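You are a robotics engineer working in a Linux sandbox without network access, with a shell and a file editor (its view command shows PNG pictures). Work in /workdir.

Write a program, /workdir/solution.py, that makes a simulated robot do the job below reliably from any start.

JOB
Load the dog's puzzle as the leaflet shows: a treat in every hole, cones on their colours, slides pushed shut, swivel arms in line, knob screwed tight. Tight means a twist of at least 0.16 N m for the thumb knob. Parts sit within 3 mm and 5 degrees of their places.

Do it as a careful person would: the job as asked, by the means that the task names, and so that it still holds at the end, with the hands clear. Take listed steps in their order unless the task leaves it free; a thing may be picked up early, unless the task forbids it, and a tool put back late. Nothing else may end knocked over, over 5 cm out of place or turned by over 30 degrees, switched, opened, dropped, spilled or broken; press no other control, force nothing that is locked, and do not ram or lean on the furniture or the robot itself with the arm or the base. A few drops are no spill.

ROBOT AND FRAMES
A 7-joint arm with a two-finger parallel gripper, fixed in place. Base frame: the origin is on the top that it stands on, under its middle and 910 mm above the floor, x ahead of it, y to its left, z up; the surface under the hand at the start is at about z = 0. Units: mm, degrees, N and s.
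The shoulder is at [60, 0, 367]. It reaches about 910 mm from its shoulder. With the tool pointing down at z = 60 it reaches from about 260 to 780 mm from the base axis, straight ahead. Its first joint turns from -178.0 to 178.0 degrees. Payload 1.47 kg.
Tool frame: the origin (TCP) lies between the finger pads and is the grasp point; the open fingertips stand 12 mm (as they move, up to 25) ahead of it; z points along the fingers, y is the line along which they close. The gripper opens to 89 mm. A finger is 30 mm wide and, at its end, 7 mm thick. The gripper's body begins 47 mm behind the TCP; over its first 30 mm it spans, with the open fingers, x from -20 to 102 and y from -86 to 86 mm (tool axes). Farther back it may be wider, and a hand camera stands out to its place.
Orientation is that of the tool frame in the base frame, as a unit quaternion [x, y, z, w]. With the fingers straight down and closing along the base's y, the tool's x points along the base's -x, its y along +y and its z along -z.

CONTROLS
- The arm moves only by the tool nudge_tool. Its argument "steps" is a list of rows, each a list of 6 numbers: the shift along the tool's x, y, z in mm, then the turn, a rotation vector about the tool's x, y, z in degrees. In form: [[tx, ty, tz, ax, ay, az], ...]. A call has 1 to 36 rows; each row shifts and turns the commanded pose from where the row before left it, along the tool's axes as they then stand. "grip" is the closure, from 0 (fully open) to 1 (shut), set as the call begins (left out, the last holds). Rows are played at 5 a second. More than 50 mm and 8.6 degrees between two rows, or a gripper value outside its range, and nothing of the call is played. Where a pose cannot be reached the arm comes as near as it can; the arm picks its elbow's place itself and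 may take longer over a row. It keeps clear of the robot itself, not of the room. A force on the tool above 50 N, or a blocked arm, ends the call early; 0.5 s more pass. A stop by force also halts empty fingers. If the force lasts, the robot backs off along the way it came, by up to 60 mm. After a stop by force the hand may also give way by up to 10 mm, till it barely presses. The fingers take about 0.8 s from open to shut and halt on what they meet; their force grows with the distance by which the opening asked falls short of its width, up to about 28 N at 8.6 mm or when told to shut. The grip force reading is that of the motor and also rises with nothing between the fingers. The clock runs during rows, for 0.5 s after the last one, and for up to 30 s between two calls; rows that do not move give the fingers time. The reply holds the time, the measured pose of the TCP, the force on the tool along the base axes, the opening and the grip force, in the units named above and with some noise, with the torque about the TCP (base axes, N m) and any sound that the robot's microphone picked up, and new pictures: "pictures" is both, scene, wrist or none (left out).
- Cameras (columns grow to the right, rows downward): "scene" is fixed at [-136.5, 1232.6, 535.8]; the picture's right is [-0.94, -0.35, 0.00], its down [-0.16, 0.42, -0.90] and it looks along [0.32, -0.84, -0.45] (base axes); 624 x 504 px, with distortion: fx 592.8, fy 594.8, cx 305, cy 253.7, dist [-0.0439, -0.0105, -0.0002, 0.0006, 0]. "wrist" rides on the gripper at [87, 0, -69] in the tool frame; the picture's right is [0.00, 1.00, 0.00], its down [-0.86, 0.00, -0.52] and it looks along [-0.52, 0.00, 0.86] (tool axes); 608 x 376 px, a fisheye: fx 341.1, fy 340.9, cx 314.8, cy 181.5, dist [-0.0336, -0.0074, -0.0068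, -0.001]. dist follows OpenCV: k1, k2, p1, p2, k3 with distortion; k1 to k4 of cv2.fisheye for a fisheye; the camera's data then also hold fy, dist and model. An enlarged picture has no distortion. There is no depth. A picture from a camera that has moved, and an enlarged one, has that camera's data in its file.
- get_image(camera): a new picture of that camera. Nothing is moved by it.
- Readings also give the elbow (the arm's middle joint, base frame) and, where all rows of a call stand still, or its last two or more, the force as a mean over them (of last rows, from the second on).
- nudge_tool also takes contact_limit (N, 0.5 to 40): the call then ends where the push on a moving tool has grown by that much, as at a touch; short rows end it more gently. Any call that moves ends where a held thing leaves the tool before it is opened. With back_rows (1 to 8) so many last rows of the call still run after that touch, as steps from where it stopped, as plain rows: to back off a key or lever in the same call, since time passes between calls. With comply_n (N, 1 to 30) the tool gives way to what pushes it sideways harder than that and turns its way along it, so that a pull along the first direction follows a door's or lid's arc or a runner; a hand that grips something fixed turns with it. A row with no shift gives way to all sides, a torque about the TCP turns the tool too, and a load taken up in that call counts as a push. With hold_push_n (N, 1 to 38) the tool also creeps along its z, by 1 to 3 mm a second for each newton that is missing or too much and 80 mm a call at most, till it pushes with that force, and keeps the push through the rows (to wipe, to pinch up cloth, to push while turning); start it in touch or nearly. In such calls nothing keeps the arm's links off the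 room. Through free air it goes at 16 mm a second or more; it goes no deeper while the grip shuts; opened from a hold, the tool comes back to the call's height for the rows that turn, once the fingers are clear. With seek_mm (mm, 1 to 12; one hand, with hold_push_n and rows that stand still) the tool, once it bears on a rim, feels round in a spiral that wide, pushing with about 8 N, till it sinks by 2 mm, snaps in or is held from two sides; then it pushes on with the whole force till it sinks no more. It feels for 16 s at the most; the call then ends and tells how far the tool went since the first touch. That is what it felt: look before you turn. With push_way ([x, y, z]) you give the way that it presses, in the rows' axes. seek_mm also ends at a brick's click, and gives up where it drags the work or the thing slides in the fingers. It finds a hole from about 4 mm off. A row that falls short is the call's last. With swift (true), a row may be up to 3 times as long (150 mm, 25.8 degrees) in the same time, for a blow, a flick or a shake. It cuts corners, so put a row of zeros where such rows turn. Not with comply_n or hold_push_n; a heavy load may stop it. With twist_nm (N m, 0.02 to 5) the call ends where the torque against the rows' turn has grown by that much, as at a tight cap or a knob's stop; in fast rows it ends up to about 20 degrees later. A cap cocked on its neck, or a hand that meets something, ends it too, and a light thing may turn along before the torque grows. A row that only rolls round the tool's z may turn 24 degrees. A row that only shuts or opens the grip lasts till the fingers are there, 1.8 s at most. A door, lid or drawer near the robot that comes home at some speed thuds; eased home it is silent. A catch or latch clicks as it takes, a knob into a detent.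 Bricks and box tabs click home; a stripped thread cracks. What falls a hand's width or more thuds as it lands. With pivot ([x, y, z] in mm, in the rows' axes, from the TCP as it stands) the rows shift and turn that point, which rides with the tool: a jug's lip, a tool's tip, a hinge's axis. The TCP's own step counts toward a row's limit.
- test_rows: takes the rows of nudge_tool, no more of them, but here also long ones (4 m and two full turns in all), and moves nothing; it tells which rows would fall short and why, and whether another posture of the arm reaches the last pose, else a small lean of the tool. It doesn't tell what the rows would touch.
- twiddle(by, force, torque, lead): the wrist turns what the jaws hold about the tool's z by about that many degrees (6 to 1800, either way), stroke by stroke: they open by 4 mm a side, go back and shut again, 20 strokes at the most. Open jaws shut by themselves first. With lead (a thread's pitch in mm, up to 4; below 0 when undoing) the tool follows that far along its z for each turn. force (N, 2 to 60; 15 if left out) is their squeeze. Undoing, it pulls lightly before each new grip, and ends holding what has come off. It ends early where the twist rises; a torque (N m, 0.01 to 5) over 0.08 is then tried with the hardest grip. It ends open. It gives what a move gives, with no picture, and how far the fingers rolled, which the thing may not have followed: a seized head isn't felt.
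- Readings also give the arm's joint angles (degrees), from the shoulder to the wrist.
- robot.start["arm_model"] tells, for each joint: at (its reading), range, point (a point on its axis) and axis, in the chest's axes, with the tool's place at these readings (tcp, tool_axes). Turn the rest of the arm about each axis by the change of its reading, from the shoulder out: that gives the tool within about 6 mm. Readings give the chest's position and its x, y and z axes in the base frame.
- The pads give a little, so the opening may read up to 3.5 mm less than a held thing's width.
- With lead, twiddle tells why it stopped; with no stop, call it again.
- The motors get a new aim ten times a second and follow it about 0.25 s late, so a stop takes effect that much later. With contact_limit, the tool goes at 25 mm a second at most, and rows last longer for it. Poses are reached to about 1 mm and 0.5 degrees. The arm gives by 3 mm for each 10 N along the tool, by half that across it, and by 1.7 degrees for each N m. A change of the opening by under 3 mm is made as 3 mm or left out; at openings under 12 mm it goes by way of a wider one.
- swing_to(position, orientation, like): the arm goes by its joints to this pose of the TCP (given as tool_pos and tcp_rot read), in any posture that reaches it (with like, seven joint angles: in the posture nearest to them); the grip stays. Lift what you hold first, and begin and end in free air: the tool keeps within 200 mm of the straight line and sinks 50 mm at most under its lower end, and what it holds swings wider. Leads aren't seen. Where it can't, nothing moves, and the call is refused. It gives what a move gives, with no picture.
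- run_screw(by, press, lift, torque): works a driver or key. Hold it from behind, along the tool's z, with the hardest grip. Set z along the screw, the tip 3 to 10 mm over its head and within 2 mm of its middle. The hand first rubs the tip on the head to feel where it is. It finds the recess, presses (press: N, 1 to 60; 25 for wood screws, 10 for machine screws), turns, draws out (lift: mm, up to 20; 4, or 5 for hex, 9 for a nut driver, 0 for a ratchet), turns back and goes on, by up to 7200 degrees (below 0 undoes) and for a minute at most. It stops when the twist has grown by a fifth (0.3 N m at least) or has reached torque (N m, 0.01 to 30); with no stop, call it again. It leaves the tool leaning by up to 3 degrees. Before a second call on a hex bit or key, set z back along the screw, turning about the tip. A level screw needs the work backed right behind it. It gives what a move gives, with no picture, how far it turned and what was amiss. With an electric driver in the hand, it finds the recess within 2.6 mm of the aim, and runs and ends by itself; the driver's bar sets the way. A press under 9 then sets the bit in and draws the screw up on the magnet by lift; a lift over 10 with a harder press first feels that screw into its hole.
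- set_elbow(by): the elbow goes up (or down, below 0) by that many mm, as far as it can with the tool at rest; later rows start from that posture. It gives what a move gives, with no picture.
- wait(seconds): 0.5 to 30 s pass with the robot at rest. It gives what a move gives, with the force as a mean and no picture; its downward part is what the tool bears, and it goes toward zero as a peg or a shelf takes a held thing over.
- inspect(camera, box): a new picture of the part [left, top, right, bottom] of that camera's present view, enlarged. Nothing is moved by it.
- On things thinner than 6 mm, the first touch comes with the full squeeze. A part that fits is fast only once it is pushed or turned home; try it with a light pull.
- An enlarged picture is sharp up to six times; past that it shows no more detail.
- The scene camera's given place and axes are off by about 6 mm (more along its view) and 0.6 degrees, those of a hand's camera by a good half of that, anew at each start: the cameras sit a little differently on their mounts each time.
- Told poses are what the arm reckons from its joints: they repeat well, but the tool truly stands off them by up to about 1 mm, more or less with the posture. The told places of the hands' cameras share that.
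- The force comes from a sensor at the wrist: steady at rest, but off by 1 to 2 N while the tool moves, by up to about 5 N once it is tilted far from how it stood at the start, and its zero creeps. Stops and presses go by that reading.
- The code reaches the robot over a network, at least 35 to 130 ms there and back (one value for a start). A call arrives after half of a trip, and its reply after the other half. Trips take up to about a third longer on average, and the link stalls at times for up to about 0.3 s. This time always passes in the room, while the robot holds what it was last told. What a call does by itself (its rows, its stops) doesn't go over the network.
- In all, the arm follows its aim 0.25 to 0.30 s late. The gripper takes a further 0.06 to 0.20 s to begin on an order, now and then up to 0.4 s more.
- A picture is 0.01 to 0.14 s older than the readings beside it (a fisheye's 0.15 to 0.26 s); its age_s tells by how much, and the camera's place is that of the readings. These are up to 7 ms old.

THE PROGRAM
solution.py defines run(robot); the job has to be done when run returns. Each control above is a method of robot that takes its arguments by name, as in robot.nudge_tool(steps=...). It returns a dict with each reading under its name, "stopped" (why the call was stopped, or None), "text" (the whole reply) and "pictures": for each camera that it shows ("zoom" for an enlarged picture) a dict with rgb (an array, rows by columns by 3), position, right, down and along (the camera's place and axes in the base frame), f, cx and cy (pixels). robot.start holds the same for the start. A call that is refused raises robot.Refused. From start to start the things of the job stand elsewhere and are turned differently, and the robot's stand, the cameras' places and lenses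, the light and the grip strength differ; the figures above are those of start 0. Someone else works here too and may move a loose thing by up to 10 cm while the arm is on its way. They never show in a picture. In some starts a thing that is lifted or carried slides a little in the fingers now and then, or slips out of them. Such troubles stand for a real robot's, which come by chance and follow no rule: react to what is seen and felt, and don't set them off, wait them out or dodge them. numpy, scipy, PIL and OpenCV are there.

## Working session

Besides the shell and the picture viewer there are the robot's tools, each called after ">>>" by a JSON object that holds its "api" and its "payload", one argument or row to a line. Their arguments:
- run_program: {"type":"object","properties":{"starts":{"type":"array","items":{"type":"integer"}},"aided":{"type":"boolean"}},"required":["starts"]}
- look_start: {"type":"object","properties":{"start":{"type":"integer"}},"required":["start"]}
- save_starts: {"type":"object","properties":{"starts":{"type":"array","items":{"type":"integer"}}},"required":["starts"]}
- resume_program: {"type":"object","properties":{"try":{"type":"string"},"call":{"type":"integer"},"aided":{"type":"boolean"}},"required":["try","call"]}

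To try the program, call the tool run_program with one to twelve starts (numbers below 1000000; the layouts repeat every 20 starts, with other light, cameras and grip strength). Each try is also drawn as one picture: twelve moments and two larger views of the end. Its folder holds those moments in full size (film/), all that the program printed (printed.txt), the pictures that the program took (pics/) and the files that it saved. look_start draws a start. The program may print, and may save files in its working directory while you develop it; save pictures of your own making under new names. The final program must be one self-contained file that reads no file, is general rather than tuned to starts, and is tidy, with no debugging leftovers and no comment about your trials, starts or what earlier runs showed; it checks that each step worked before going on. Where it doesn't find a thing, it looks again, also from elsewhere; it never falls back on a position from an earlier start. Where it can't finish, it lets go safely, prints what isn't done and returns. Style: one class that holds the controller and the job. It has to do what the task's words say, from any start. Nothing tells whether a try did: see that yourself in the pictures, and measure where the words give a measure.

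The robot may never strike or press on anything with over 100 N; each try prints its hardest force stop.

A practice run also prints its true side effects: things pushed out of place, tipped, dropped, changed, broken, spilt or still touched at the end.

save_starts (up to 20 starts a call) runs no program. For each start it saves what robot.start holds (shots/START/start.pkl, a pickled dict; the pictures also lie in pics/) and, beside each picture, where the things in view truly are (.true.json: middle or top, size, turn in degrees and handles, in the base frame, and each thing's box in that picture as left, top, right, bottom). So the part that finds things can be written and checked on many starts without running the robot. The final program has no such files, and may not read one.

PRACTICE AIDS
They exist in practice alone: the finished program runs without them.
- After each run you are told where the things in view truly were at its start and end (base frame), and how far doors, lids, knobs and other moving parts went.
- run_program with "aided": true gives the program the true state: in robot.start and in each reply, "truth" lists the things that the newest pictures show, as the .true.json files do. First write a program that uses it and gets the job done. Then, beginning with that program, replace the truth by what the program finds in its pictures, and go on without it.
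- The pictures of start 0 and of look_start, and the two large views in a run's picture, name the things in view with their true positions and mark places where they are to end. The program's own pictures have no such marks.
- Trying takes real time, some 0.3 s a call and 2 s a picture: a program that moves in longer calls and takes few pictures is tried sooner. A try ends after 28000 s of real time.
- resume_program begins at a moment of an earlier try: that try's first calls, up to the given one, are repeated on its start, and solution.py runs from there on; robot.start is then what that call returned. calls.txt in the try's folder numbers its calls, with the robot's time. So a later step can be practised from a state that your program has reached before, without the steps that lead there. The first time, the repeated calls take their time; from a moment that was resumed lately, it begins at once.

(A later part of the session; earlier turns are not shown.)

```bash
cd /workdir && cat src/a_head.py src/e_plan.py
```

```text
"""Loads the dog's puzzle as its leaflet shows, guided by the wrist camera.

The robot surveys the counter, calibrates its camera on the puzzle's base and then
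fetches part after part: it measures the part, plans a grasp that suits both the
pick and the seat, measures the part again in the fingers, seats it by touch and
looks whether it sits. Lengths are in mm, angles in degrees, poses are 4x4 matrices.
"""
from contextlib import suppress
from itertools import islice, product
from types import SimpleNamespace as Record

import cv2
import numpy as np
from scipy import ndimage
from scipy.spatial.transform import Rotation

X, Y, Z = np.eye(3)
COMPASS = np.array([(np.cos(angle), np.sin(angle), 0) for angle in np.radians(range(0, 360, 15))])


def shift(x=0.0, y=0.0, z=0.0):
    """Translations; the arguments broadcast."""
    offset = np.stack(np.broadcast_arrays(x, y, z), -1)
    pose = np.zeros(offset.shape[:-1] + (4, 4)) + np.eye(4)
    pose[..., :3, 3] = offset
    return pose


def turn(axis, angle):
    """Rotations about a unit axis through the origin; the angle broadcasts."""
    cross = np.zeros((4, 4))
    cross[:3, :3] = np.cross(np.eye(3), axis)
    angle = np.radians(angle)[..., None, None]
    return np.eye(4) + np.sin(angle) * cross + (1 - np.cos(angle)) * (cross @ cross)


def step(vector):
    """The pose for a shift and a rotation vector, six numbers."""
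    pose = shift(*vector[:3])
    pose[:3, :3] = Rotation.from_rotvec(vector[3:], degrees=True).as_matrix()
    return pose


def gap(start, end):
    """Shift and rotation vector from one pose to another, along the base axes."""
    spin = Rotation.from_matrix(end[..., :3, :3] @ start[..., :3, :3].swapaxes(-1, -2))
    return np.concatenate([end[..., :3, 3] - start[..., :3, 3], spin.as_rotvec(degrees=True)], -1)


def moved(pose, vector):
    """The pose after a shift and a turn about its own origin, along the base axes."""
    return shift(*pose[:3, 3]) @ step(vector) @ shift(*-pose[:3, 3]) @ pose


def between(start, end, length, angle):
    """The poses on the straight way to an end pose, at most that length and angle apart."""
    way = gap(start, end)
    count = int(max(norm(way[:3]) / length, norm(way[3:]) / angle)) + 1
    return np.array([moved(start, way * index / count) for index in range(1, count + 1)])


def carry(pose, points):
    return points @ pose[..., :3, :3].swapaxes(-1, -2) + pose[..., None, :3, 3]


def norm(vectors):
    return np.linalg.norm(vectors, axis=-1)


def unit(vectors):
    return vectors / (norm(vectors)[..., None] + 1e-12)


def tilt(pose):
    """The angle between a pose's z axis and the vertical."""
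    return np.degrees(np.arccos(np.clip(pose[..., 2, 2], -1, 1)))


def heading(vector):
    return np.degrees(np.arctan2(vector[..., 1], vector[..., 0]))


def dotted(starts, ends, left, right, sharp):
    """Points along edges, as rows: place, direction, both faces' normals, length, sharpness."""
    lengths = norm(ends - starts)
    counts = np.ceil(lengths / 4).astype(int)
    edge = np.repeat(np.arange(len(counts)), counts)
    along = np.concatenate([(np.arange(n) + 0.5) / n for n in counts])[:, None]
    run = (ends - starts)[edge]
    return np.c_[starts[edge] + along * run, unit(run), left[edge], right[edge],
                 lengths[edge] / counts[edge], sharp[edge]]


def solid(profile, core=(0, 0), at=(0, 0), sides=32):
    """A convex body: a profile of (radius, height) swept round a rectangle of half sizes core."""
    radius, height = np.array(profile, float).T
    angle = (np.arange(sides) + 0.5) * 2 * np.pi / sides
    spoke = np.c_[np.cos(angle), np.sin(angle)]
    plan = at + np.sign(spoke) * core + radius[:, None, None] * spoke
    rings = np.dstack([plan, np.repeat(height[:, None], sides, 1)])
    out, up = np.r_[0, np.diff(height), 0][:, None], np.r_[-1, -np.diff(radius), 1][:, None]
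    facing = angle + np.pi / sides
    faces = unit(np.dstack([out * np.cos(facing), out * np.sin(facing), up + 0 * facing]))
    starts = np.r_[rings, rings[:-1]].reshape(-1, 3)
    ends = np.r_[np.roll(rings, -1, 1), rings[1:]].reshape(-1, 3)
    left = np.r_[faces[:-1], np.roll(faces[1:-1], 1, 1)].reshape(-1, 3)
    right = np.r_[faces[1:], faces[1:-1]].reshape(-1, 3)
    normals = np.unique(faces.reshape(-1, 3).round(9), axis=0)
    corners = rings.reshape(-1, 3)
    return Record(corners=corners, normals=normals, offsets=(corners @ normals.T).max(0),
                  edges=dotted(starts, ends, left, right, (left * right).sum(1) < 0.75))


def block(x0, x1, y0, y1, z0, z1):
    return solid([(0, z0), (0, z1)], (abs(x1 - x0) / 2, abs(y1 - y0) / 2),
                 ((x0 + x1) / 2, (y0 + y1) / 2), 4)


def foot(body):
    """Points round the foot of a body, a little above what it stands on."""
    return body.edges[body.edges[:, 2] == 0, :3] + 5 * Z


def mark(x, y, z, facing=1):
    """The edge points of a line through some points of a level face: a rim or a painted line."""
    points = np.stack(np.broadcast_arrays(x, y, z), -1)
    normals = np.tile(facing * Z, (len(points) - 1, 1))
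    return dotted(points[:-1], points[1:], normals, normals, np.ones(len(normals)))


def circle(radius, x, y, z, facing=1):
    angle = np.linspace(0, 2 * np.pi, 33)
    return mark(x + radius * np.cos(angle), y + radius * np.sin(angle), z, facing)


def shape(solids, marks=(), seen_from=-1, **traits):
    """A thing made of convex bodies; its edges below the height seen_from are not used."""
    corners = np.vstack([body.corners for body in solids])
    edges = np.vstack([body.edges for body in solids] + list(marks))
    return Record(solids=solids, corners=corners, middle=(corners.min(0) + corners.max(0)) / 2,
                  edges=edges[edges[:, 2] > seen_from], **traits)


def part_model(solids, marks=(), round=True, squeeze=8, spins=(0,), aside=(0, 2.5, 5, 8, 11),
               span=0, lowest=-99, rests=(0,), rights=0, count=1, **traits):
    """A part, standing on z = 0, and how it may be held.

    width: between the pads, of which they are asked for squeeze less; side, span: the heights and
    the half length where they can bear; spins: their directions; aside: how far they may be off its
    axis; lowest: the height that they must stay above; rests: the tilts in which it may be found;
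    rights: the tilt from which it falls back on its foot; count: how many there are.
    """
    return shape(solids, marks, round=round, squeeze=squeeze, spins=spins, span=span, lowest=lowest,
                 aside=np.unique(np.r_[aside, np.negative(aside)]), rests=rests, rights=rights,
                 count=count, **traits)


def leant(model, lean):
    """The pose in which a part leans on the plane z = 0 with its middle over the origin."""
    pose = turn(Y, lean) @ shift(*-model.middle)
    return shift(z=-carry(pose, model.corners)[:, 2].min()) @ pose


def seat_for(kind, name, pose, rim, entries=None, fall=0):
    """A part's place: rim is the top of what it has to pass, fall how far it may be let fall.

    The entries are poses in which it is set down, to be pushed or screwed home from there.
    """
    entries = pose[None] if entries is None else entries
    return Record(kind=kind, name=name, pose=pose, rim=rim, entries=entries, fall=fall)


# The puzzle, in the frame of its base: x along the long side, y away from the channel.
DECK, CHANNEL_Y, CHANNEL_FLOOR, POST_Y, POST_TOP = 34.0, -66.0, 26.0, 40.0, 104.2
RINGS = {'blue': (110, 5), 'green': (110, 70), 'yellow': (-110, 70), 'red': (-110, 5)}
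SLAB = solid([(8.2, 0), (8.2, DECK)], (141.8, 96.8))
BASE = shape(
    [SLAB, solid([(4, DECK), (4, POST_TOP - 1), (3, POST_TOP)], at=(0, POST_Y), sides=16)]
    + [block(45.3 * i, 111.9 * i, CHANNEL_Y + 18.15 * j, CHANNEL_Y + 31.9 * j, DECK, DECK + 3.3)
       for i in (-1, 1) for j in (-1, 1)],
    [circle(radius, *place, DECK) for colour, place in RINGS.items()
     for radius in (21.7 if colour == 'yellow' else 22.75, 28.4)]
    + [mark((-42, 42), CHANNEL_Y + side, DECK) for side in (-23.5, 23.6)],
    seen_from=DECK - 0.1, round=False)
CHANNEL = block(-105, 105, CHANNEL_Y - 23, CHANNEL_Y + 23, 0, CHANNEL_FLOOR)
RECESSES = [solid([(21.7, 0), (21.7, 24)], at=place) for place in RINGS.values()]
JOINT = solid([(9.5, 56), (9.5, 58)], (51.8, 14.8), (0, POST_Y))    # of the arms, white on white
KNOB_TWIST, KNOB_LEAD = 0.25, 1.25      # N m, with a margin over the 0.16 asked for; mm a turn
BASE_TINT = np.array([1.42, 1.0, 0.42])  # of its wood, in linear light

PARTS = {
    'arm': part_model(
        [solid([(8.2, 0), (8.2, 23)], (51.8, 14.8))],
        [circle(4.5, 0, 0, 23), circle(14.9, -36, 0, 23), circle(14.9, 36, 0, 23)],
        colour='white', round=False, width=46, side=(0, 23), span=48, aside=(0, 15, 30), count=2),
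    'lid': part_model(
        [solid([(8.2, 0), (8.2, 11.8)], (51.7, 14.8))], [circle(4.5, 0, 0, 11.8)],
        colour='brown', round=False, width=46, side=(0, 12), span=48, aside=(0, 15, 30)),
    'slide': part_model(
        [solid([(4, 0), (4, 6.8)], (21, 19)), solid([(8, 6.8), (8, 26), (6, 28)])],
        colour='brown', round=False, width=16, squeeze=3.7, side=(7, 26), spins=range(0, 180, 30),
        aside=(0, 4, 8), lowest=9, count=2),
    'treat': part_model(
        [solid([(9, 0), (11, 2), (11, 14), (9, 16)], sides=24)], [circle(5.15, 0, 0, 16)],
        colour='brown', width=22, squeeze=2.5, side=(2, 14), rests=(0, 38, 90), rights=28, count=10),
    'knob': part_model(
        [solid([(8.7, 0), (8.7, 5)]), solid([(8.7, 5), (14.7, 7), (14.7, 20), (11.75, 23)])],
        [circle(4.1, 0, 0, 0, -1)],
        colour='black', width=29.5, side=(7, 20), rests=(0, 60, 90, 180), rights=8),
    **{colour: part_model(
        [solid([(19.6, 0), (21, 1.6), (21, 30), (11, 46), (6, 50)])], [circle(16.4, 0, 0, 0, -1)],
        colour=colour, width=42, squeeze=4, side=(2, 30), aside=(0, 4, 8, 12),
        rests=(0, 18, 90, 122), rights=15) for colour in RINGS},
}


def leaflet():
    """The seats, in the order in which the leaflet fills them."""
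    sides = (('left', -1), ('right', 1))
    for colour, (x, y) in RINGS.items():
        yield seat_for('treat', f'treat under the {colour} cone', shift(x, y, 18.3), DECK, fall=20)
    for side, sign in sides:
        yield seat_for('treat', f'treat under the {side} slide', shift(sign * 80, CHANNEL_Y, 8),
                       CHANNEL_FLOOR, fall=28)
    for side, sign in sides:
        yield seat_for('slide', f'{side} slide', shift(sign * 80.3, CHANNEL_Y, CHANNEL_FLOOR), DECK,
                       shift(sign * np.array([15, 0, -15]), CHANNEL_Y, CHANNEL_FLOOR))
    for colour, (x, y) in RINGS.items():
        yield seat_for(colour, f'{colour} cone', shift(x, y, 24), DECK)
    for tier, z in (('lower', DECK), ('upper', DECK + 23)):
        yield seat_for('arm', f'{tier} swivel arm', shift(0, POST_Y, z), POST_TOP)
        for side, sign in sides:
            yield seat_for('treat', f'{side} treat in the {tier} arm',
                           shift(sign * 36, POST_Y, z + 4.7), z + 23, fall=22)
    yield seat_for('lid', 'lid', shift(0, POST_Y, DECK + 46), POST_TOP)
    yield seat_for('knob', 'knob', shift(0, POST_Y, DECK + 58), POST_TOP,
                   shift(0, POST_Y, POST_TOP - 2)[None])


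# The robot's own stand and its hand behind the fingers (tool frame).
POLE, POLE_CLEARANCE, REACH = (-110, 170), 125, 910
PLATE = block(-138, 138, -130, 216, 68.5, 102)
PLATE_AND_BELOW = block(-138, 138, -130, 216, -50, 102)
STAND = [solid([(107, 0), (107, 20)]), solid([(65, 100), (65, 430)], at=(60, 0)),
         solid([(45, 100), (45, 900)], at=POLE)]
PALM = [block(-20, 20, -52, 52, -77, -47), block(-37, 37, -50, 50, -150, -77),
        block(74, 110, -14, 14, -98, -62), block(37, 74, -6, 6, -135, -85),
        block(-62, -37, -16, 16, -135, -95), block(-40, 40, -56, 56, -190, -150)]
FULL_OPENING, PLAY = 88.7, 8.0      # PLAY: how much wider than a part the fingers open
RUN_UP = 55.0                       # how far the hand comes in along its fingers under the plate
BLOCKED = 1e4                       # the cost of what can't be done
GOOD_FIT, FAIR_FIT = 0.8, 0.6       # shares of a model's edges found in the pictures
LEAST_OUTLINE = 50.0                # the length of edges that a picture must show for a full score
GRAZING = 0.2                       # the sine of the angle under which a face counts as edge-on
CREDIBLE = 1.35                     # the merit from which a sighting is taken for a real part
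MAT_HEIGHT, PARTS_HEIGHT, CLUTTER_HEIGHT = 10.0, 70.0, 340.0
FLIP = np.diag([1.0, -1.0, -1.0, 1.0])
MAP_CORNER, MAP_SIZE = np.array([-450.0, -900.0]), np.array([1380, 1800])

    # ---------------------------------------------------------------- planning grasps

    def grasps(self, model):
        """Tool poses in a part's frame, by orientation and placement, and how poorly they hold."""
        spin, pitch = np.reshape(np.meshgrid(model.spins, np.arange(-130, 131, 10)), (2, -1, 1))
        aside, height = np.reshape(np.meshgrid(model.aside, np.arange(2, model.side[1] + 7, 2)), (2, -1))
        tip = self.fingertip(model.width)
        holds = turn(Z, spin) @ shift(aside, 0, height) @ turn(Y, pitch) @ FLIP @ shift(z=-tip)
        length = deepest = 0
        for x in np.arange(-model.span, model.span + 1, 4):
            side = shift(x, 0, np.arange(*model.side, 0.5) + 0.25)[:, :3, 3]
            local = carry(np.linalg.inv(holds), side)
            on_pad = np.clip((14 - abs(local[..., 0])) / 7, 0, 1) * (local[..., 2] < tip - 1.5)
            length = np.maximum(length, 0.5 * on_pad.sum(-1))
            deepest = np.maximum(deepest, (on_pad * (tip - local[..., 2])).max(-1))
        corner = height - 15 * abs(np.sin(np.radians(pitch)))
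        return holds, (30 / (length + 0.01) + abs(aside) / 4 + 2 * np.maximum(7 - deepest, 0)
                       + BLOCKED * ((length < 3.5) | (corner < model.lowest)))

    def pokes(self, opening):
        """Attitudes of the empty hand, and the x, y and z of its fingers' ends in each."""
        bearing, lean, spin = np.reshape(np.mgrid[0:360:30, 0:51:10, 0:360:15], (3, -1))
        attitudes = turn(Z, bearing) @ turn(Y, lean) @ turn(Z, spin) @ FLIP
        attitudes = attitudes[(lean > 0) | (bearing == 0)]
        fingers = self.fingers(opening)
        ends = carry(attitudes, self.lattice(fingers[0:2] + fingers[4:6], 2))
        return attitudes, *np.moveaxis(ends, 2, 0)

    def pushes(self):
        """Tool poses in a slide's frame in which the fingers meet its knob squarely."""
        attitudes, x, y, z = self.pokes(PLAY)
        holds = []
        for height in (16.5, 13.5, 10):
            up = height - z.min(1)
            low, high = (np.where(z + up[:, None] < top, x, -np.inf) for top in (23.5, 27))
            nose = low > low.max(1, keepdims=True) - 1
            poses = shift(-8 - low.max(1), -(y * nose).sum(1) / nose.sum(1), up) @ attitudes
            holds.append(poses[high.max(1) - low.max(1) < 2.5])
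        return np.vstack(holds)

    def presses(self):
        """Tool poses in which the shut fingers come down on the origin."""
        attitudes, x, y, z = self.pokes(0)
        nose = z < z.min(1, keepdims=True) + 1
        x, y = ((along * nose).sum(1) / nose.sum(1) for along in (x, y))
        return shift(-x, -y, -z.min(1)) @ attitudes

    def hand_strain(self, poses, width, fall, run_up):
        """Costs for rows of tool poses round a part, and how far each has to be raised."""
        ends, rest = self.hand_points(width + PLAY)
        ends[:, 2] += self.fingertip(width) - self.fingertip(width + PLAY)
        ends = carry(poses, ends)
        sunk = self.depth(2, ends) + 1.5
        lift = np.clip(sunk, 0, fall)
        clear = self.depth(0, ends) + 0.5 <= lift
        ends, rest = (points + lift[clear, None, None] * Z
                      for points in (ends[clear], carry(poses[clear], rest)))
        hand = np.concatenate([ends, rest], 1)
        drawn_back = self.clearance(hand - run_up * poses[clear, None, :3, 2])
        plate = np.maximum(self.clearance(hand), np.minimum(self.clearance(hand, PLATE), drawn_back))
        cost = np.full(len(poses), BLOCKED)
        cost[clear] = (lift[clear] + np.clip(self.depth(6, ends) + 3.5, 0, 8)
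                       + 80 * (sunk[clear] > fall) + 120 * (self.depth(6, rest) > -2)
                       + BLOCKED * ((self.depth(2, rest) > -1) | (plate < 2))
                       + 2 * np.clip(self.depth(12, rest) + 8, 0, 15)
                       + 0.2 * np.clip(self.depth(22, rest) + 20, 0, 30)
                       + np.maximum(11 - plate, 0) ** 2 + self.crowding(hand, 30))
        return cost, lift

    def arm_strain(self, poses):
        """Costs for rows of tool poses that the arm has to come down to."""
        joints, reached = self.inverse(poses)
        reached &= self.inverse(shift(z=70) @ poses, joints)[1]
        margin = np.minimum(joints - self.arm.limits[0], self.arm.limits[1] - joints).min(1)
        cost = (self.cramped(joints) + np.maximum(13 - margin, 0) ** 2 / 4 + abs(joints[:, 6]) / 200
                + np.maximum(45 - joints[:, 3], 0) / 2)
        for pose in self.balked:
            way = gap(pose, poses)
            cost += 120 * ((norm(way[:, :2]) < 30) & (norm(way[:, 3:]) < 18))
        return cost + BLOCKED * ~reached

    def strain(self, places, holds, wanted, width, steepest, fall=0, run_up=0):
        """Costs and lifts, by orientation, placement and place, of holding a part at some places.

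        Only the wanted holds are weighed, and only with the tool tilted by steepest at most.
        """
        poses = places @ holds[:, :, None]
        lean = tilt(poses @ FLIP)
        live = wanted[..., None] & (lean <= steepest)
        cost, lift = np.full(live.shape, BLOCKED), np.zeros(live.shape)
        cells = np.argwhere(live)
        for first in range(0, len(cells), 250):
            chunk = tuple(cells[first:first + 250].T)
            cost[chunk], lift[chunk] = self.hand_strain(poses[chunk], width, fall, run_up)
        cost += (lean / 10) ** 2
        way, place = np.nonzero(cost.min(1) < BLOCKED)
        if len(way):
            best = way, cost.argmin(1)[way, place], place
            cost[way, :, place] += self.arm_strain(shift(z=lift[best]) @ poses[best])[:, None]
        return cost, lift

    @staticmethod
    def spins(model):
        """The turns about its axis that leave a part as it was."""
        return turn(Z, np.arange(0, 360, 15 if model.round else 180))

    def target(self, seat):
        """All the ways in which a part may take its seat."""
        model = PARTS[seat.kind]
        places = np.vstack(self.base @ seat.entries[:, None] @ self.spins(model))
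        overhung = self.clearance(carry(places, model.edges[:, :3])) < 4
        onward = norm(places[:, :3, 3] - (self.base @ seat.pose)[:3, 3])
        return Record(places=places, cost=BLOCKED * overhung + (onward - onward.min()) / 3,
                      fall=seat.fall, coaxial=seat.kind == 'knob')

    def spare_target(self, model, pose):
        """Poses on free, level spots in which a part can be left for a better grasp."""
        points = self.grid(20).reshape(-1, 3)
        points = points[abs(norm((points - self.shoulder)[:, :2]) - 440) < 110]
        points[:, 2] = self.read(self.ground, points)
        cost = norm(points - pose[:3, 3]) / 25 + self.crowding(points[:, None], 170)
        cost += 40 * (self.read(self.tabletop, points[:, None] + 180 * COMPASS) == 0).mean(1)
        for radius, penalty in ((0, BLOCKED), (22, BLOCKED), (45, 200), (70, 20), (100, 4)):
            ring = points[:, None] + radius * COMPASS
            uneven = self.read(self.heights[12], ring) != points[:, 2:]
            uneven |= self.read(self.ground, ring) != points[:, 2:]
            cost += penalty * (uneven | (self.read(self.tabletop, ring) == 0)).any(1)
        leans = {0: 0, model.rights: 8}
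        leans.update({lean: 45 + lean / 2.5 for lean in model.rests if 80 < lean < tilt(pose) + 10})
        places, costs = [], []
        for _ in range(2):
            spot, spot_cost = points[cost.argmin()], cost.min()
            cost += 500 * (norm(points - spot) < 150)
            for lean, lean_cost in leans.items():
                poses = np.array([self.resting(model, spot, yaw, lean) for yaw in range(0, 360, 30)])
                later = np.zeros(len(poses))
                if lean > 80:           # it must lie so that it can be stood up next
                    hold = (shift(z=model.side[1]) @ turn(Y, 50 - lean) @ turn(Z, 180) @ FLIP
                            @ shift(z=-self.fingertip(model.width)))
                    later = self.arm_strain(poses @ hold) + self.crowding(
                        carry(poses @ hold, self.hand_points(model.width)[1]), 40)
                places += [poses, poses @ turn(Z, 180)]
                costs += [later + spot_cost + lean_cost] * 2
        return Record(places=np.vstack(places), cost=np.concatenate(costs),
                      fall=2 * model.round, coaxial=False)

    def put_strain(self, target, holds, wanted, model, steepest):
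        """Costs and lifts, by orientation, placement and place, of bringing a part to a target."""
        if target.coaxial:
            wanted = wanted & (norm(np.linalg.inv(holds)[..., :2, 3]) < 1.5)
            steepest = 2.5
        cost, lift = self.strain(target.places, holds, wanted, model.width, steepest, target.fall)
        return cost + target.cost, lift

    def plan(self, part, seat, attempt):
        """The grasp that takes a part best to its seat, or else to a spare spot; None if none does.

        The more attempts a seat has taken, the less is expected of a spare spot. A cone that the
        camera sees end on can't be measured well enough in the fingers to be seated.
        """
        model = PARTS[part.kind]
        holds, slackness = self.grasps(model)
        spins = self.spins(model)
        sight = unit((holds @ self.lens.mount)[..., :3, 3] - model.middle)
        end_on = np.clip(20 * (abs(sight[..., 2]) - 0.9), 0, 1) * (part.kind in RINGS)
        self.redraw(part)
        best = Record(cost=400, hold=None)
        for steepest, direct, enough in ((22, True, 40), (66, True, 90), (66, False, 0)):
            if direct:
                picks, _ = self.strain(part.pose @ spins, holds, slackness < BLOCKED, model.width,
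                                       steepest, run_up=RUN_UP)
            target = self.target(seat) if direct else self.spare_target(model, part.pose)
            cost = slackness + picks.min(2)
            puts, _ = self.put_strain(target, holds, cost < best.cost, model, steepest)
            cost += puts.min(2) + (70 * end_on if direct else 50 + 50 * min(attempt, 3))
            index = np.unravel_index(cost.argmin(), cost.shape)
            if cost[index] < best.cost:
                best = Record(cost=cost[index], hold=holds[index], direct=direct,
                              spin=spins[picks[index].argmin()])
            if best.cost < enough:
                break
        self.redraw()
        return None if best.hold is None else best

    def best_put(self, target):
        """The best pose in which to let go of the part as it is held, or None if there is none."""
        hold = np.linalg.inv(self.held.offset)
        cost, lift = self.put_strain(target, hold[None, None], np.ones((1, 1), bool),
                                     PARTS[self.held.kind], 70)
        swivel = norm(gap(self.aim, target.places @ hold)[:, 3:])
        cost = cost[0, 0] + swivel / 60 + 12 * (swivel > 6)
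        index = cost.argmin()
        return None if cost[index] > 400 else shift(z=lift[0, 0, index]) @ target.places[index]

    def roomier(self, part):
        """The level shift that takes a part to where there is more room round it."""
        points = carry(part.pose, PARTS[part.kind].edges[::2, :3])
        floor = points[:, 2].min()
        points += 2 * unit(self.middle(part) - points)
        points[:, 2] = floor + 5
        offsets = self.slidings(points, 100)
        points = points + offsets[:, None]
        cost = (norm(offsets) / 5 + np.maximum(45 - self.clearance(points), 0)
                + self.crowding(points, 60) + 40 * (self.read(self.support, points) < floor - 4).mean(1))
        for margin in (6, 12, 22, 45):
            cost += 15 * (self.read(self.heights[margin], points) > floor + 5).mean(1)
        return offsets[cost.argmin()]

    def best_stroke(self, holds, start, end, opening):
        """Of some tool poses in a thing's frame, the best for shifting it from one pose to another."""
        places = np.r_[start[None], between(start, end, 12, 90)]
        cost = self.strain(places, holds[:, None], np.ones((len(holds), 1), bool),
                           opening - PLAY, 60)[0][:, 0]
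        cost = cost.max(1) + cost.mean(1)
        return holds[cost.argmin()] if cost.min() < BLOCKED else None
```

```bash
cd /workdir && cat src/f_job.py
```

```text
    # ---------------------------------------------------------------- checking

    def gripping(self, model):
        """Whether the fingers press on something as wide as a part."""
        return self.state['grasp_force'] > 1.3 and -4 < self.state['gripper_width'] - model.width < 2.5

    def holding(self):
        """Whether a part is still in the hand: by the feel of the grip or else by a look."""
        if self.held and not (self.gripping(PARTS[self.held.kind]) or self.see_held()):
            self.held = None
        return self.held is not None

    def see_held(self):
        """Measures where the part sits in the fingers."""
        model = PARTS[self.held.kind]
        view = self.close_up(carry(self.tool() @ self.held.offset, model.corners), 10)
        tool, view.hand = view.tool, view.hand[:-len(model.solids)]
        pads = shift(z=self.fingertip(model.width) - 6)
        best, offset = 0.0, self.held.offset
        guesses = (0, 0), (0, 6), (12, 0), (-12, 0), (28, 3), (-28, 3), (0, -6), (0, 12)
        for play, (angle, slip) in product((1, 6), guesses):
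            start = shift(z=slip) @ pads @ turn(Y, angle) @ np.linalg.inv(pads) @ offset
            pose, score = self.fit(model, tool @ start, [view], (4, 3, 2, 1.2, 0.8, 0.5),
                                   slack=(4, play, 4, play, 8, play), axes=tool[:3, :3])
            score -= 0.02 * (play - 1)      # the pads seldom let it twist
            if score > max(best, FAIR_FIT):
                best, self.held.offset = score, np.linalg.inv(tool) @ pose
            if best > GOOD_FIT:
                break
        return best > 0

    def see_base(self):
        """Measures the base's pose from where the hand is; False if it isn't where it was."""
        self.lens.tool = self.tool()
        points = carry(self.base, BASE.edges[:, :3])
        eye = self.eye(self.lens)
        ahead = unit(points - eye[:3, 3]) @ eye[:3, 2]
        view = self.close_up(points[ahead >= min(0.78, np.quantile(ahead, 0.7))], 5)
        level = shift(*self.base[:3, 3]) @ turn(Z, heading(self.base[:, 0]))
        pose, score = self.fit(BASE, level, [view], (6, 4, 3, 2, 1.2, 0.8),
                               slack=(5, 5, 2, 0.05, 0.05, 3), cover=self.seated_bodies())
        if score > FAIR_FIT:
            self.base = pose
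        return score > FAIR_FIT

    def find_base(self):
        """Finds the base anew from high above."""
        bearing = heading(self.base[:3, 3] - self.shoulder)
        views = self.sweep((bearing + side, 400, 8) for side in (-20, 0, 20))
        rough = self.spot_base(views) if views else None
        if rough is not None:
            cover = [(rough @ np.linalg.inv(self.base) @ pose, body)
                     for pose, body in self.seated_bodies()]
            pose, score = self.fit(BASE, rough, views, (10, 8, 5, 3, 2, 1.5),
                                   slack=(30, 30, 0.5, 0.05, 0.05, 10), cover=cover)
            if score > 0.8 * FAIR_FIT:
                self.base = pose
                self.redraw()

    def see_seat(self, seat):
        """The pose in which a part is seen in or on its seat, or None."""
        model, pose = PARTS[seat.kind], self.base @ seat.pose
        sunk = -1 if seat.rim == POST_TOP else min(seat.rim - seat.pose[2, 3], model.side[1]) - 1.5
        cover = [(pose, block(-70, 70, -70, 70, -30, sunk))]
        cover += [(self.base, body) for body in BASE.solids[1:]]
        if seat.kind != 'treat':            # the models have no cups to look into
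            cover += self.seated_bodies(seat)
        if any(other.kind == 'lid' for other in self.seated):
            cover.append((self.base, JOINT))
        view = self.close_up(carry(pose, model.corners), 10)
        turns = turn(Z, np.arange(0, 360, 60)) if model.round else ()
        level = [pose, *(pose @ spin @ shift(x=3) for spin in turns)]
        level += [pose @ turn(Z, angle) for angle in (5, -5, 10, -10, 16, -16) if model.span]
        leaning = [pose @ spin @ shift(x=aside) @ leant(model, lean)
                   for lean, aside in ((20, -5), (20, 0), (40, 3), (90, 0)) for spin in turns]
        best, sighted = 0.0, None
        for starts, sway, least in ((level, 2, FAIR_FIT), (leaning, 20, GOOD_FIT)):
            for start in starts:
                found, score = self.fit(model, start, [view], (4, 3, 2, 1.2, 0.8, 0.6),
                                        slack=(4, 4, 2, sway, sway, 6), cover=cover)
                if score > max(best, least):
                    best, sighted = score, found
                if best > GOOD_FIT:
                    return sighted
        return sighted

    def check(self, seat):
        """Looks at a seat, in doubt from three sides. Returns the part seen there, if any, with its
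        misfit: how far it is off, where 1 is just right and infinity not seen at all."""
        model, views = PARTS[seat.kind], []
        part = Record(kind=seat.kind, pose=self.base @ seat.pose, merit=2.0, misses=0, misfit=np.inf)
        play = (5.5, 4, 10) if seat.kind == 'treat' else (2.5, 2.5, 3.5)
        for look in range(3):
            stay = look == 0 and norm((self.aim - part.pose)[:2, 3]) < 70
            if not stay and not any(self.travel(pose) for pose in self.viewpoints(part, views)):
                break
            views.append(Record(tool=self.tool(), mount=self.lens.mount))
            self.see_base()
            pose = self.see_seat(seat)
            if pose is not None:
                off = gap(self.base @ seat.pose, pose)
                swivel = tilt(pose) if model.round else norm(off[3:])
                misfit = max(np.divide((norm(off[:2]), abs(off[2]), swivel), play))
                if misfit < part.misfit:
                    part.pose, part.misfit = pose, misfit
            if part.misfit < 1:
                break
        return part

    # ---------------------------------------------------------------- handling parts

    def approach(self, goal):
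        """Takes the hand to a pose near its work; notes what can't be had."""
        way = gap(self.aim, goal)
        near = norm(way[:2]) < 12 and norm(way[3:]) < 12
        arrived = self.feel(goal, force=8) if near else self.travel(goal)
        if not arrived and (self.held is None or self.gripping(PARTS[self.held.kind])):
            self.balked.append(goal)
        return arrived

    def lower(self, goal, press=0.0):
        """Feels down to a tool pose, and by press mm beyond; whether it got there."""
        if self.aim[2, 3] - goal[2, 3] < 20 or self.feel(shift(z=12) @ goal, 4, 5):
            self.feel(shift(z=-press) @ goal, 2, 4)
        return self.tool()[2, 3] - goal[2, 3] < 2.5

    def seat_down(self, seat, entry, seek):
        """Lowers the held part into its seat; once it has entered, it may rub on the way.

        With seek, a part that lands on the rim is led round in a small spiral till it drops in.
        """
        goal, press = self.carrying(entry), {'treat': 0, 'knob': 4}.get(seat.kind, 1)
        for _ in range(4):
            goal[:2, 3] = self.aim[:2, 3]
            if self.lower(goal, press):
                return self.holding()
            outside = (self.tool() @ self.held.offset)[2, 3] > seat.rim - 4
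            if not self.holding() or (outside and not seek):
                break
            if outside:
                self.state = self.robot.nudge_tool(steps=[[0.0] * 6] * 5, hold_push_n=5, seek_mm=2,
                                                   push_way=(-self.aim[2, :3]).tolist())
                self.aim, seek = self.tool(), False
                self.line(shift(z=2) @ self.aim)
        return False

    def pick(self, part, plan):
        """Grasps a part as planned and lifts it."""
        model, hold = PARTS[part.kind], plan.spin @ plan.hold
        self.open_to(model.width + PLAY)
        hand = self.outer_points()
        entry = max((hold, hold @ shift(z=-RUN_UP)),
                    key=lambda pose: min(self.clearance(carry(part.pose @ pose, hand)), 11))
        lowest = carry(part.pose @ entry, hand)[:, 2].min()
        hover = shift(z=max(carry(part.pose, model.corners)[:, 2].max() + 22 - lowest, 0))
        if not self.approach(hover @ part.pose @ entry):
            return False
        view = self.close_up(carry(part.pose, model.corners), 12)
        pose, score = self.fit(model, part.pose, [view], (4, 3, 2, 1.2, 0.8, 0.6),
                               slack=(4, 4, 0.5, 0.1, 0.1, 0.1 if model.round else 3),
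                               cover=self.neighbours(part))
        if score < FAIR_FIT:
            return False
        if not (self.approach(hover @ pose @ entry) and self.lower(pose @ hold)):
            self.balked.append(pose @ hold)
            self.line(hover @ pose @ entry, 15)
            return False
        for extra in (0, 1.2, 1.2):
            self.open_to(model.width - model.squeeze - extra)
            if self.gripping(model):
                break
            self.open_to(model.width + PLAY)
        else:
            self.line(hover @ pose @ entry, 15)
            return False
        self.held = Record(kind=part.kind, offset=np.linalg.inv(plan.hold))
        self.loose = [other for other in self.loose if other is not part]
        self.redraw()
        if not any(self.feel(self.lift_off(), force=10) for _ in range(2)):
            self.loose.append(part)
            self.redraw()
            self.let_go()
            return False
        self.rise(max(self.depth(6, carry(self.aim @ self.held.offset, model.edges[:, :3])) + 10, 35))
        return True

    def let_go(self):
        self.open_to(PARTS[self.held.kind].width + PLAY - 1)
        self.held = None
        way = self.lift_off()
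        self.line([*way, shift(z=35) @ way[-1]], 15)

    def carrying(self, pose, height=None):
        """The tool pose that puts the held part in a pose, or over it with its foot at a height."""
        if height is not None:
            lowest = carry(pose, PARTS[self.held.kind].corners)[:, 2].min()
            pose = shift(z=max(height - lowest, 0.5)) @ pose
        return pose @ np.linalg.inv(self.held.offset)

    def line_up(self, seat, entry):
        """Brings the held part over its seat, measuring both; returns its exact entry, or None."""
        low = self.carrying(entry, seat.rim + 18)
        stops = [low]
        if norm(gap(self.aim, low)[:3]) > 40:
            joints = self.inverse(low[None])[0][0]
            stops[:0] = [pose for pose, _ in self.above(low, joints, low[2, 3] + POST_TOP - seat.rim)]
        for stop in stops:
            if not self.approach(stop):
                return None
            if not self.see_base():
                self.find_base()
                return None
        self.redraw()
        if not (self.holding() and self.see_held()):
            return None
        entry = self.best_put(self.target(seat))
        if entry is None or norm(gap(self.aim, self.carrying(entry))[3:]) > 6:
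            return None
        return entry

    def place(self, seat):
        """Sets the held part in its seat and lets go of it; if it won't go in, it stays held."""
        offsets = [(0, 0), (0, 0), (0, 0.8), (0, -0.8), (0.9, 0), (-0.9, 0), (0, 0), (0, 0)]
        for _ in range(len(offsets) + 3):
            if not (offsets and self.holding()):
                break
            entry = self.best_put(self.target(seat))
            if entry is None:
                break
            entry = self.line_up(seat, entry)
            if entry is None:
                continue
            entry = shift(*self.base[:3, :2] @ offsets.pop(0)) @ entry
            over = self.carrying(entry, seat.rim + 3)
            if self.approach(over):
                self.trim(over)
                if self.seat_down(seat, entry, seek=len(offsets) < 2 and seat.kind != 'treat'):
                    if seat.kind == 'knob':
                        self.tighten()
                    else:
                        self.let_go()
                    if seat.kind == 'slide':
                        self.push_shut(seat, entry)
                    return
            self.line(shift(z=max(over[2, 3] - self.aim[2, 3], 0)) @ self.aim, 8)
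            self.rise(15)

    def push_shut(self, seat, entry):
        """Pushes a slide from where it was set down along its channel, till it is seen at the end."""
        self.open_to(PLAY)
        run = carry(np.linalg.inv(self.base @ seat.pose), entry[None, :3, 3])[0, 0]
        for _ in range(4):
            home = self.base @ seat.pose @ turn(Z, 0 if run < 0 else 180)
            hold = self.best_stroke(self.pushes(), home @ shift(x=-abs(run) - 10), home, PLAY)
            if hold is None:
                return
            start, near, beyond = home @ shift(x=np.array([-abs(run) - 6, -8, 9])) @ hold
            if self.approach(shift(z=30) @ start) and self.lower(start):
                if any(self.feel(near, 5, 8) for _ in range(2)):
                    self.feel(beyond, 1, 4)
                self.feel(shift(*-8 * home[:3, 0]) @ self.aim)
            else:
                self.balked.append(start)
            self.rise(45)
            if self.check(seat).misfit < 1:
                return

    def tighten(self):
        """Screws the knob down till it takes the twist."""
        for angle in (360, *[720] * 7):
            self.state = self.robot.twiddle(by=angle, force=20, torque=KNOB_TWIST, lead=KNOB_LEAD)
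            self.aim = self.tool()
            self.tight = 'torque asked' in (self.state['stopped'] or '')
            if self.tight:
                break
        self.held = None
        self.rise(45)

    def stroke(self, part, start, run, press):
        """Draws the shut fingertips along a level line past a part, pressing down with a force."""
        self.redraw(part)
        hold = self.best_stroke(self.presses(), shift(*start), shift(*start + run), 0)
        self.redraw()
        self.open_to(0)
        if hold is not None and self.approach(shift(*start + 30 * Z) @ hold):
            self.trim(self.aim)
            if self.lower(shift(*start) @ hold):
                if press:
                    way = dict(hold_push_n=press, push_way=(-self.aim[2, :3]).tolist())
                    self.state = self.robot.nudge_tool(steps=[[0.0] * 6] * 5, **way)
                    self.aim = self.tool()
                    self.line(shift(*run) @ self.aim, max(norm(run) / 30, 1), **way)
                    self.aim = self.tool()
                else:
                    self.feel(shift(*run) @ self.aim, 3, 4)
            self.rise(40)

    def drag(self, part, run):
        """Drags a part by a level shift with the fingertips on its top."""
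        corners = carry(part.pose, PARTS[part.kind].corners)
        start = corners[corners[:, 2] > corners[:, 2].max() - 1.5].mean(0)
        if norm(run) > 1:
            self.stroke(part, start + 1.5 * Z, run, 3)
            part.pose = shift(*run) @ part.pose

    def coax(self, part, seat):
        """Helps a treat that sits askew into its hole: drags it off the rim, or tips it upright."""
        middle, axis = self.middle(part), part.pose[:3, 2]
        inward = ((self.base @ seat.pose)[:3, 3] - middle) * [1, 1, 0]
        if abs(axis[2]) > 0.85:
            self.drag(part, inward + 2 * unit(inward))
        else:
            way = -np.sign(axis[2] if abs(axis[2]) > 0.3 else -axis @ inward) * unit(axis * [1, 1, 0])
            top = carry(part.pose, PARTS[part.kind].corners)[:, 2].max()
            self.stroke(part, np.r_[middle[:2], top - 2.5] - 30 * way, 32 * way, 0)

    def make_room(self):
        """Draws the base out by its post, by 36 mm at most, if seats lie by the stand's plate.

        Returns False if the base was not where it had been seen.
        """
        seats = carry(self.base, np.array([seat.pose[:3, 3] for seat in leaflet()]))
        if self.clearance(seats) > 20:
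            return True
        self.redraw(BASE)
        rim = carry(self.base, foot(SLAB))
        offsets = self.slidings(rim, 36)
        cost = (norm(offsets) + 5 * np.maximum(35 - self.clearance(seats + offsets[:, None]), 0)
                + abs(offsets @ self.base[:3, 0]) / 2 + self.crowding(rim + offsets[:, None], 40))
        offset = offsets[cost.argmin()]
        grips = shift(0, POST_Y, POST_TOP - 17) @ turn(Z, np.arange(0, 360, 15)) @ FLIP
        hold = self.best_stroke(grips, self.base, shift(*offset) @ self.base, 3 * PLAY)
        self.redraw()
        self.open_to(3 * PLAY)
        if hold is None or not self.approach(shift(z=70) @ self.base @ hold):
            return True
        if not self.see_base():
            self.find_base()
            return False
        grip = self.base @ hold
        if self.approach(shift(z=70) @ grip) and self.lower(grip):
            self.open_to(3)
            self.feel(shift(*offset) @ grip, 3, 15)
            self.base = shift(*(self.tool() - grip)[:2, 3]) @ self.base
            self.open_to(3 * PLAY)
        self.rise(70)
        if not self.see_base():
            self.find_base()
        self.redraw()
        return True

    def set_aside(self):
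        """Sets the held part down on a free spot; it is then a loose part again."""
        kind = self.held.kind
        for attempt in range(5):
            if not self.holding():
                break
            self.see_held()
            spot = self.best_put(self.spare_target(PARTS[kind], self.aim @ self.held.offset))
            if spot is None:
                break
            goal = self.carrying(spot)
            if not (self.approach(shift(z=40) @ goal) and self.holding()):
                continue
            self.see_held()
            if attempt < 2 and norm(gap(goal, self.carrying(spot))[3:]) > 6:
                continue
            goal[:3, 3] += (spot - goal @ self.held.offset)[:3, 3]
            self.lower(goal, 1.5 if kind == 'treat' else 6)
            if self.tool()[2, 3] - goal[2, 3] < 10 and self.holding():
                self.loose.append(Record(kind=kind, pose=spot, merit=2.0, misses=0))
                self.let_go()
                self.redraw()
                return True
            self.balked.append(goal)
            self.rise(40)
        return False

    def abandon(self):
        """Lowers the held part as it is, till it touches something, and lets go of it there."""
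        corners = carry(self.aim @ self.held.offset, PARTS[self.held.kind].corners)
        self.feel(shift(z=self.depth(0, corners) - 3) @ self.aim)
        self.let_go()

    # ---------------------------------------------------------------- the job

    def look_round(self, offset):
        """Surveys the counter anew and lists the loose parts."""
        self.open_to(FULL_OPENING)
        views = self.survey(offset)
        if self.base is None and not self.calibrate(views):
            self.base = None
            return False
        self.loose = [part for part in self.loose if part.merit > CREDIBLE]
        self.chart(views)
        self.take_stock(views)
        return True

    def fetch(self, kind):
        """A loose part of that kind, measured closely, or None; one on the base goes first."""
        for offset in (None, 20, 10):
            if offset is not None:
                self.look_round(offset)
            for _ in range(3):
                parts = [part for part in self.likeliest(kind) if part.merit > 0.6]
                if not parts:
                    break
                part = self.study(max(parts, key=lambda part: part.merit - part.misses
                                      + (self.read(self.support, self.middle(part)) > MAT_HEIGHT)))
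                if part is not None:
                    return part
        return None

    def bring(self, part, seat, attempt):
        """Takes a part to its seat, or nearer to that; whether it is now there or has gone astray."""
        plan = self.plan(part, seat, attempt)
        if plan is None:
            self.redraw(part)
            self.drag(part, self.roomier(part))
            self.redraw()
        if plan is None or not self.pick(part, plan):
            part.misses += 0.5
            return False
        if plan.direct:
            self.place(seat)
        if self.holding() and self.set_aside():
            return False
        if self.holding():
            self.abandon()
        return True

    def fill(self, seat):
        """Fills one seat, beginning anew after each mishap; returns the part's misfit."""
        released = False
        for attempt in range(11):
            if released or seat.kind in self.strays:
                part = self.check(seat)
                seen = part.misfit < np.inf
                if seen:
                    self.loose = [other for other in self.loose
                                  if other.kind != part.kind or self.apart(other, part.pose) > 32]
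                if part.misfit < 1 or (seen and (attempt > 6 or seat.kind in ('slide', 'knob'))):
                    return part.misfit
                self.strays.add(seat.kind)
                if seen:
                    self.loose.append(part)
                    if seat.kind == 'treat' and self.plan(part, seat, 0) is None:
                        self.coax(part, seat)
                        continue
                elif released:
                    self.look_round(0)
            part = self.fetch(seat.kind)
            if part is None:
                break
            released = self.bring(part, seat, attempt)
        return np.inf

    def align(self, seat):
        """Turns a swivel arm or the lid into line by pinching its end."""
        model = PARTS[seat.kind]
        grips = (self.base @ seat.pose @ self.spins(model) @ shift(36, 0, model.side[1] - 9) @ FLIP
                 @ shift(z=-self.fingertip(model.width)))
        grip = grips[self.arm_strain(grips).argmin()]
        self.open_to(FULL_OPENING)
        above = shift(z=POST_TOP + 30 - seat.pose[2, 3]) @ grip
        if self.approach(above):
            self.trim(above)
            if self.lower(grip):
                self.open_to(model.width - 1)
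                self.open_to(model.width + 2 * PLAY)
            self.line(above, 15)

    def withdraw(self):
        """Sets down what the hand holds and takes the hand clear."""
        if self.holding() and not self.set_aside() and self.holding():
            self.abandon()
        self.sweep([(heading(self.aim[:3, 3] - self.shoulder), 440, 12)])

    def load(self):
        seats, misfits = list(leaflet()), {}
        try:
            self.line(shift(z=420 - self.aim[2, 3]) @ self.aim)
            if any(self.look_round(offset) for offset in (0, 20)):
                any(self.make_room() for _ in range(2))
                for seat in seats:
                    misfits[seat.name] = self.fill(seat)
                    if misfits[seat.name] == np.inf:
                        break
                    self.seated.append(seat)
                    self.redraw()
            for seat in self.seated:
                if PARTS[seat.kind].span and self.held is None:
                    misfits[seat.name] = self.check(seat).misfit
                    if misfits[seat.name] > 1:
                        self.align(seat)
                        misfits[seat.name] = self.check(seat).misfit
        except self.robot.Refused as refusal:
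            print('The robot refused a move:', refusal)
        self.withdraw()
        undone = [seat.name for seat in seats
                  if misfits.get(seat.name, np.inf) > 1 or (seat.kind == 'knob' and not self.tight)]
        print('Not done: ' + ', '.join(undone) if undone else 'The puzzle is loaded.')


def run(robot):
    PuzzleLoader(robot).load()
```

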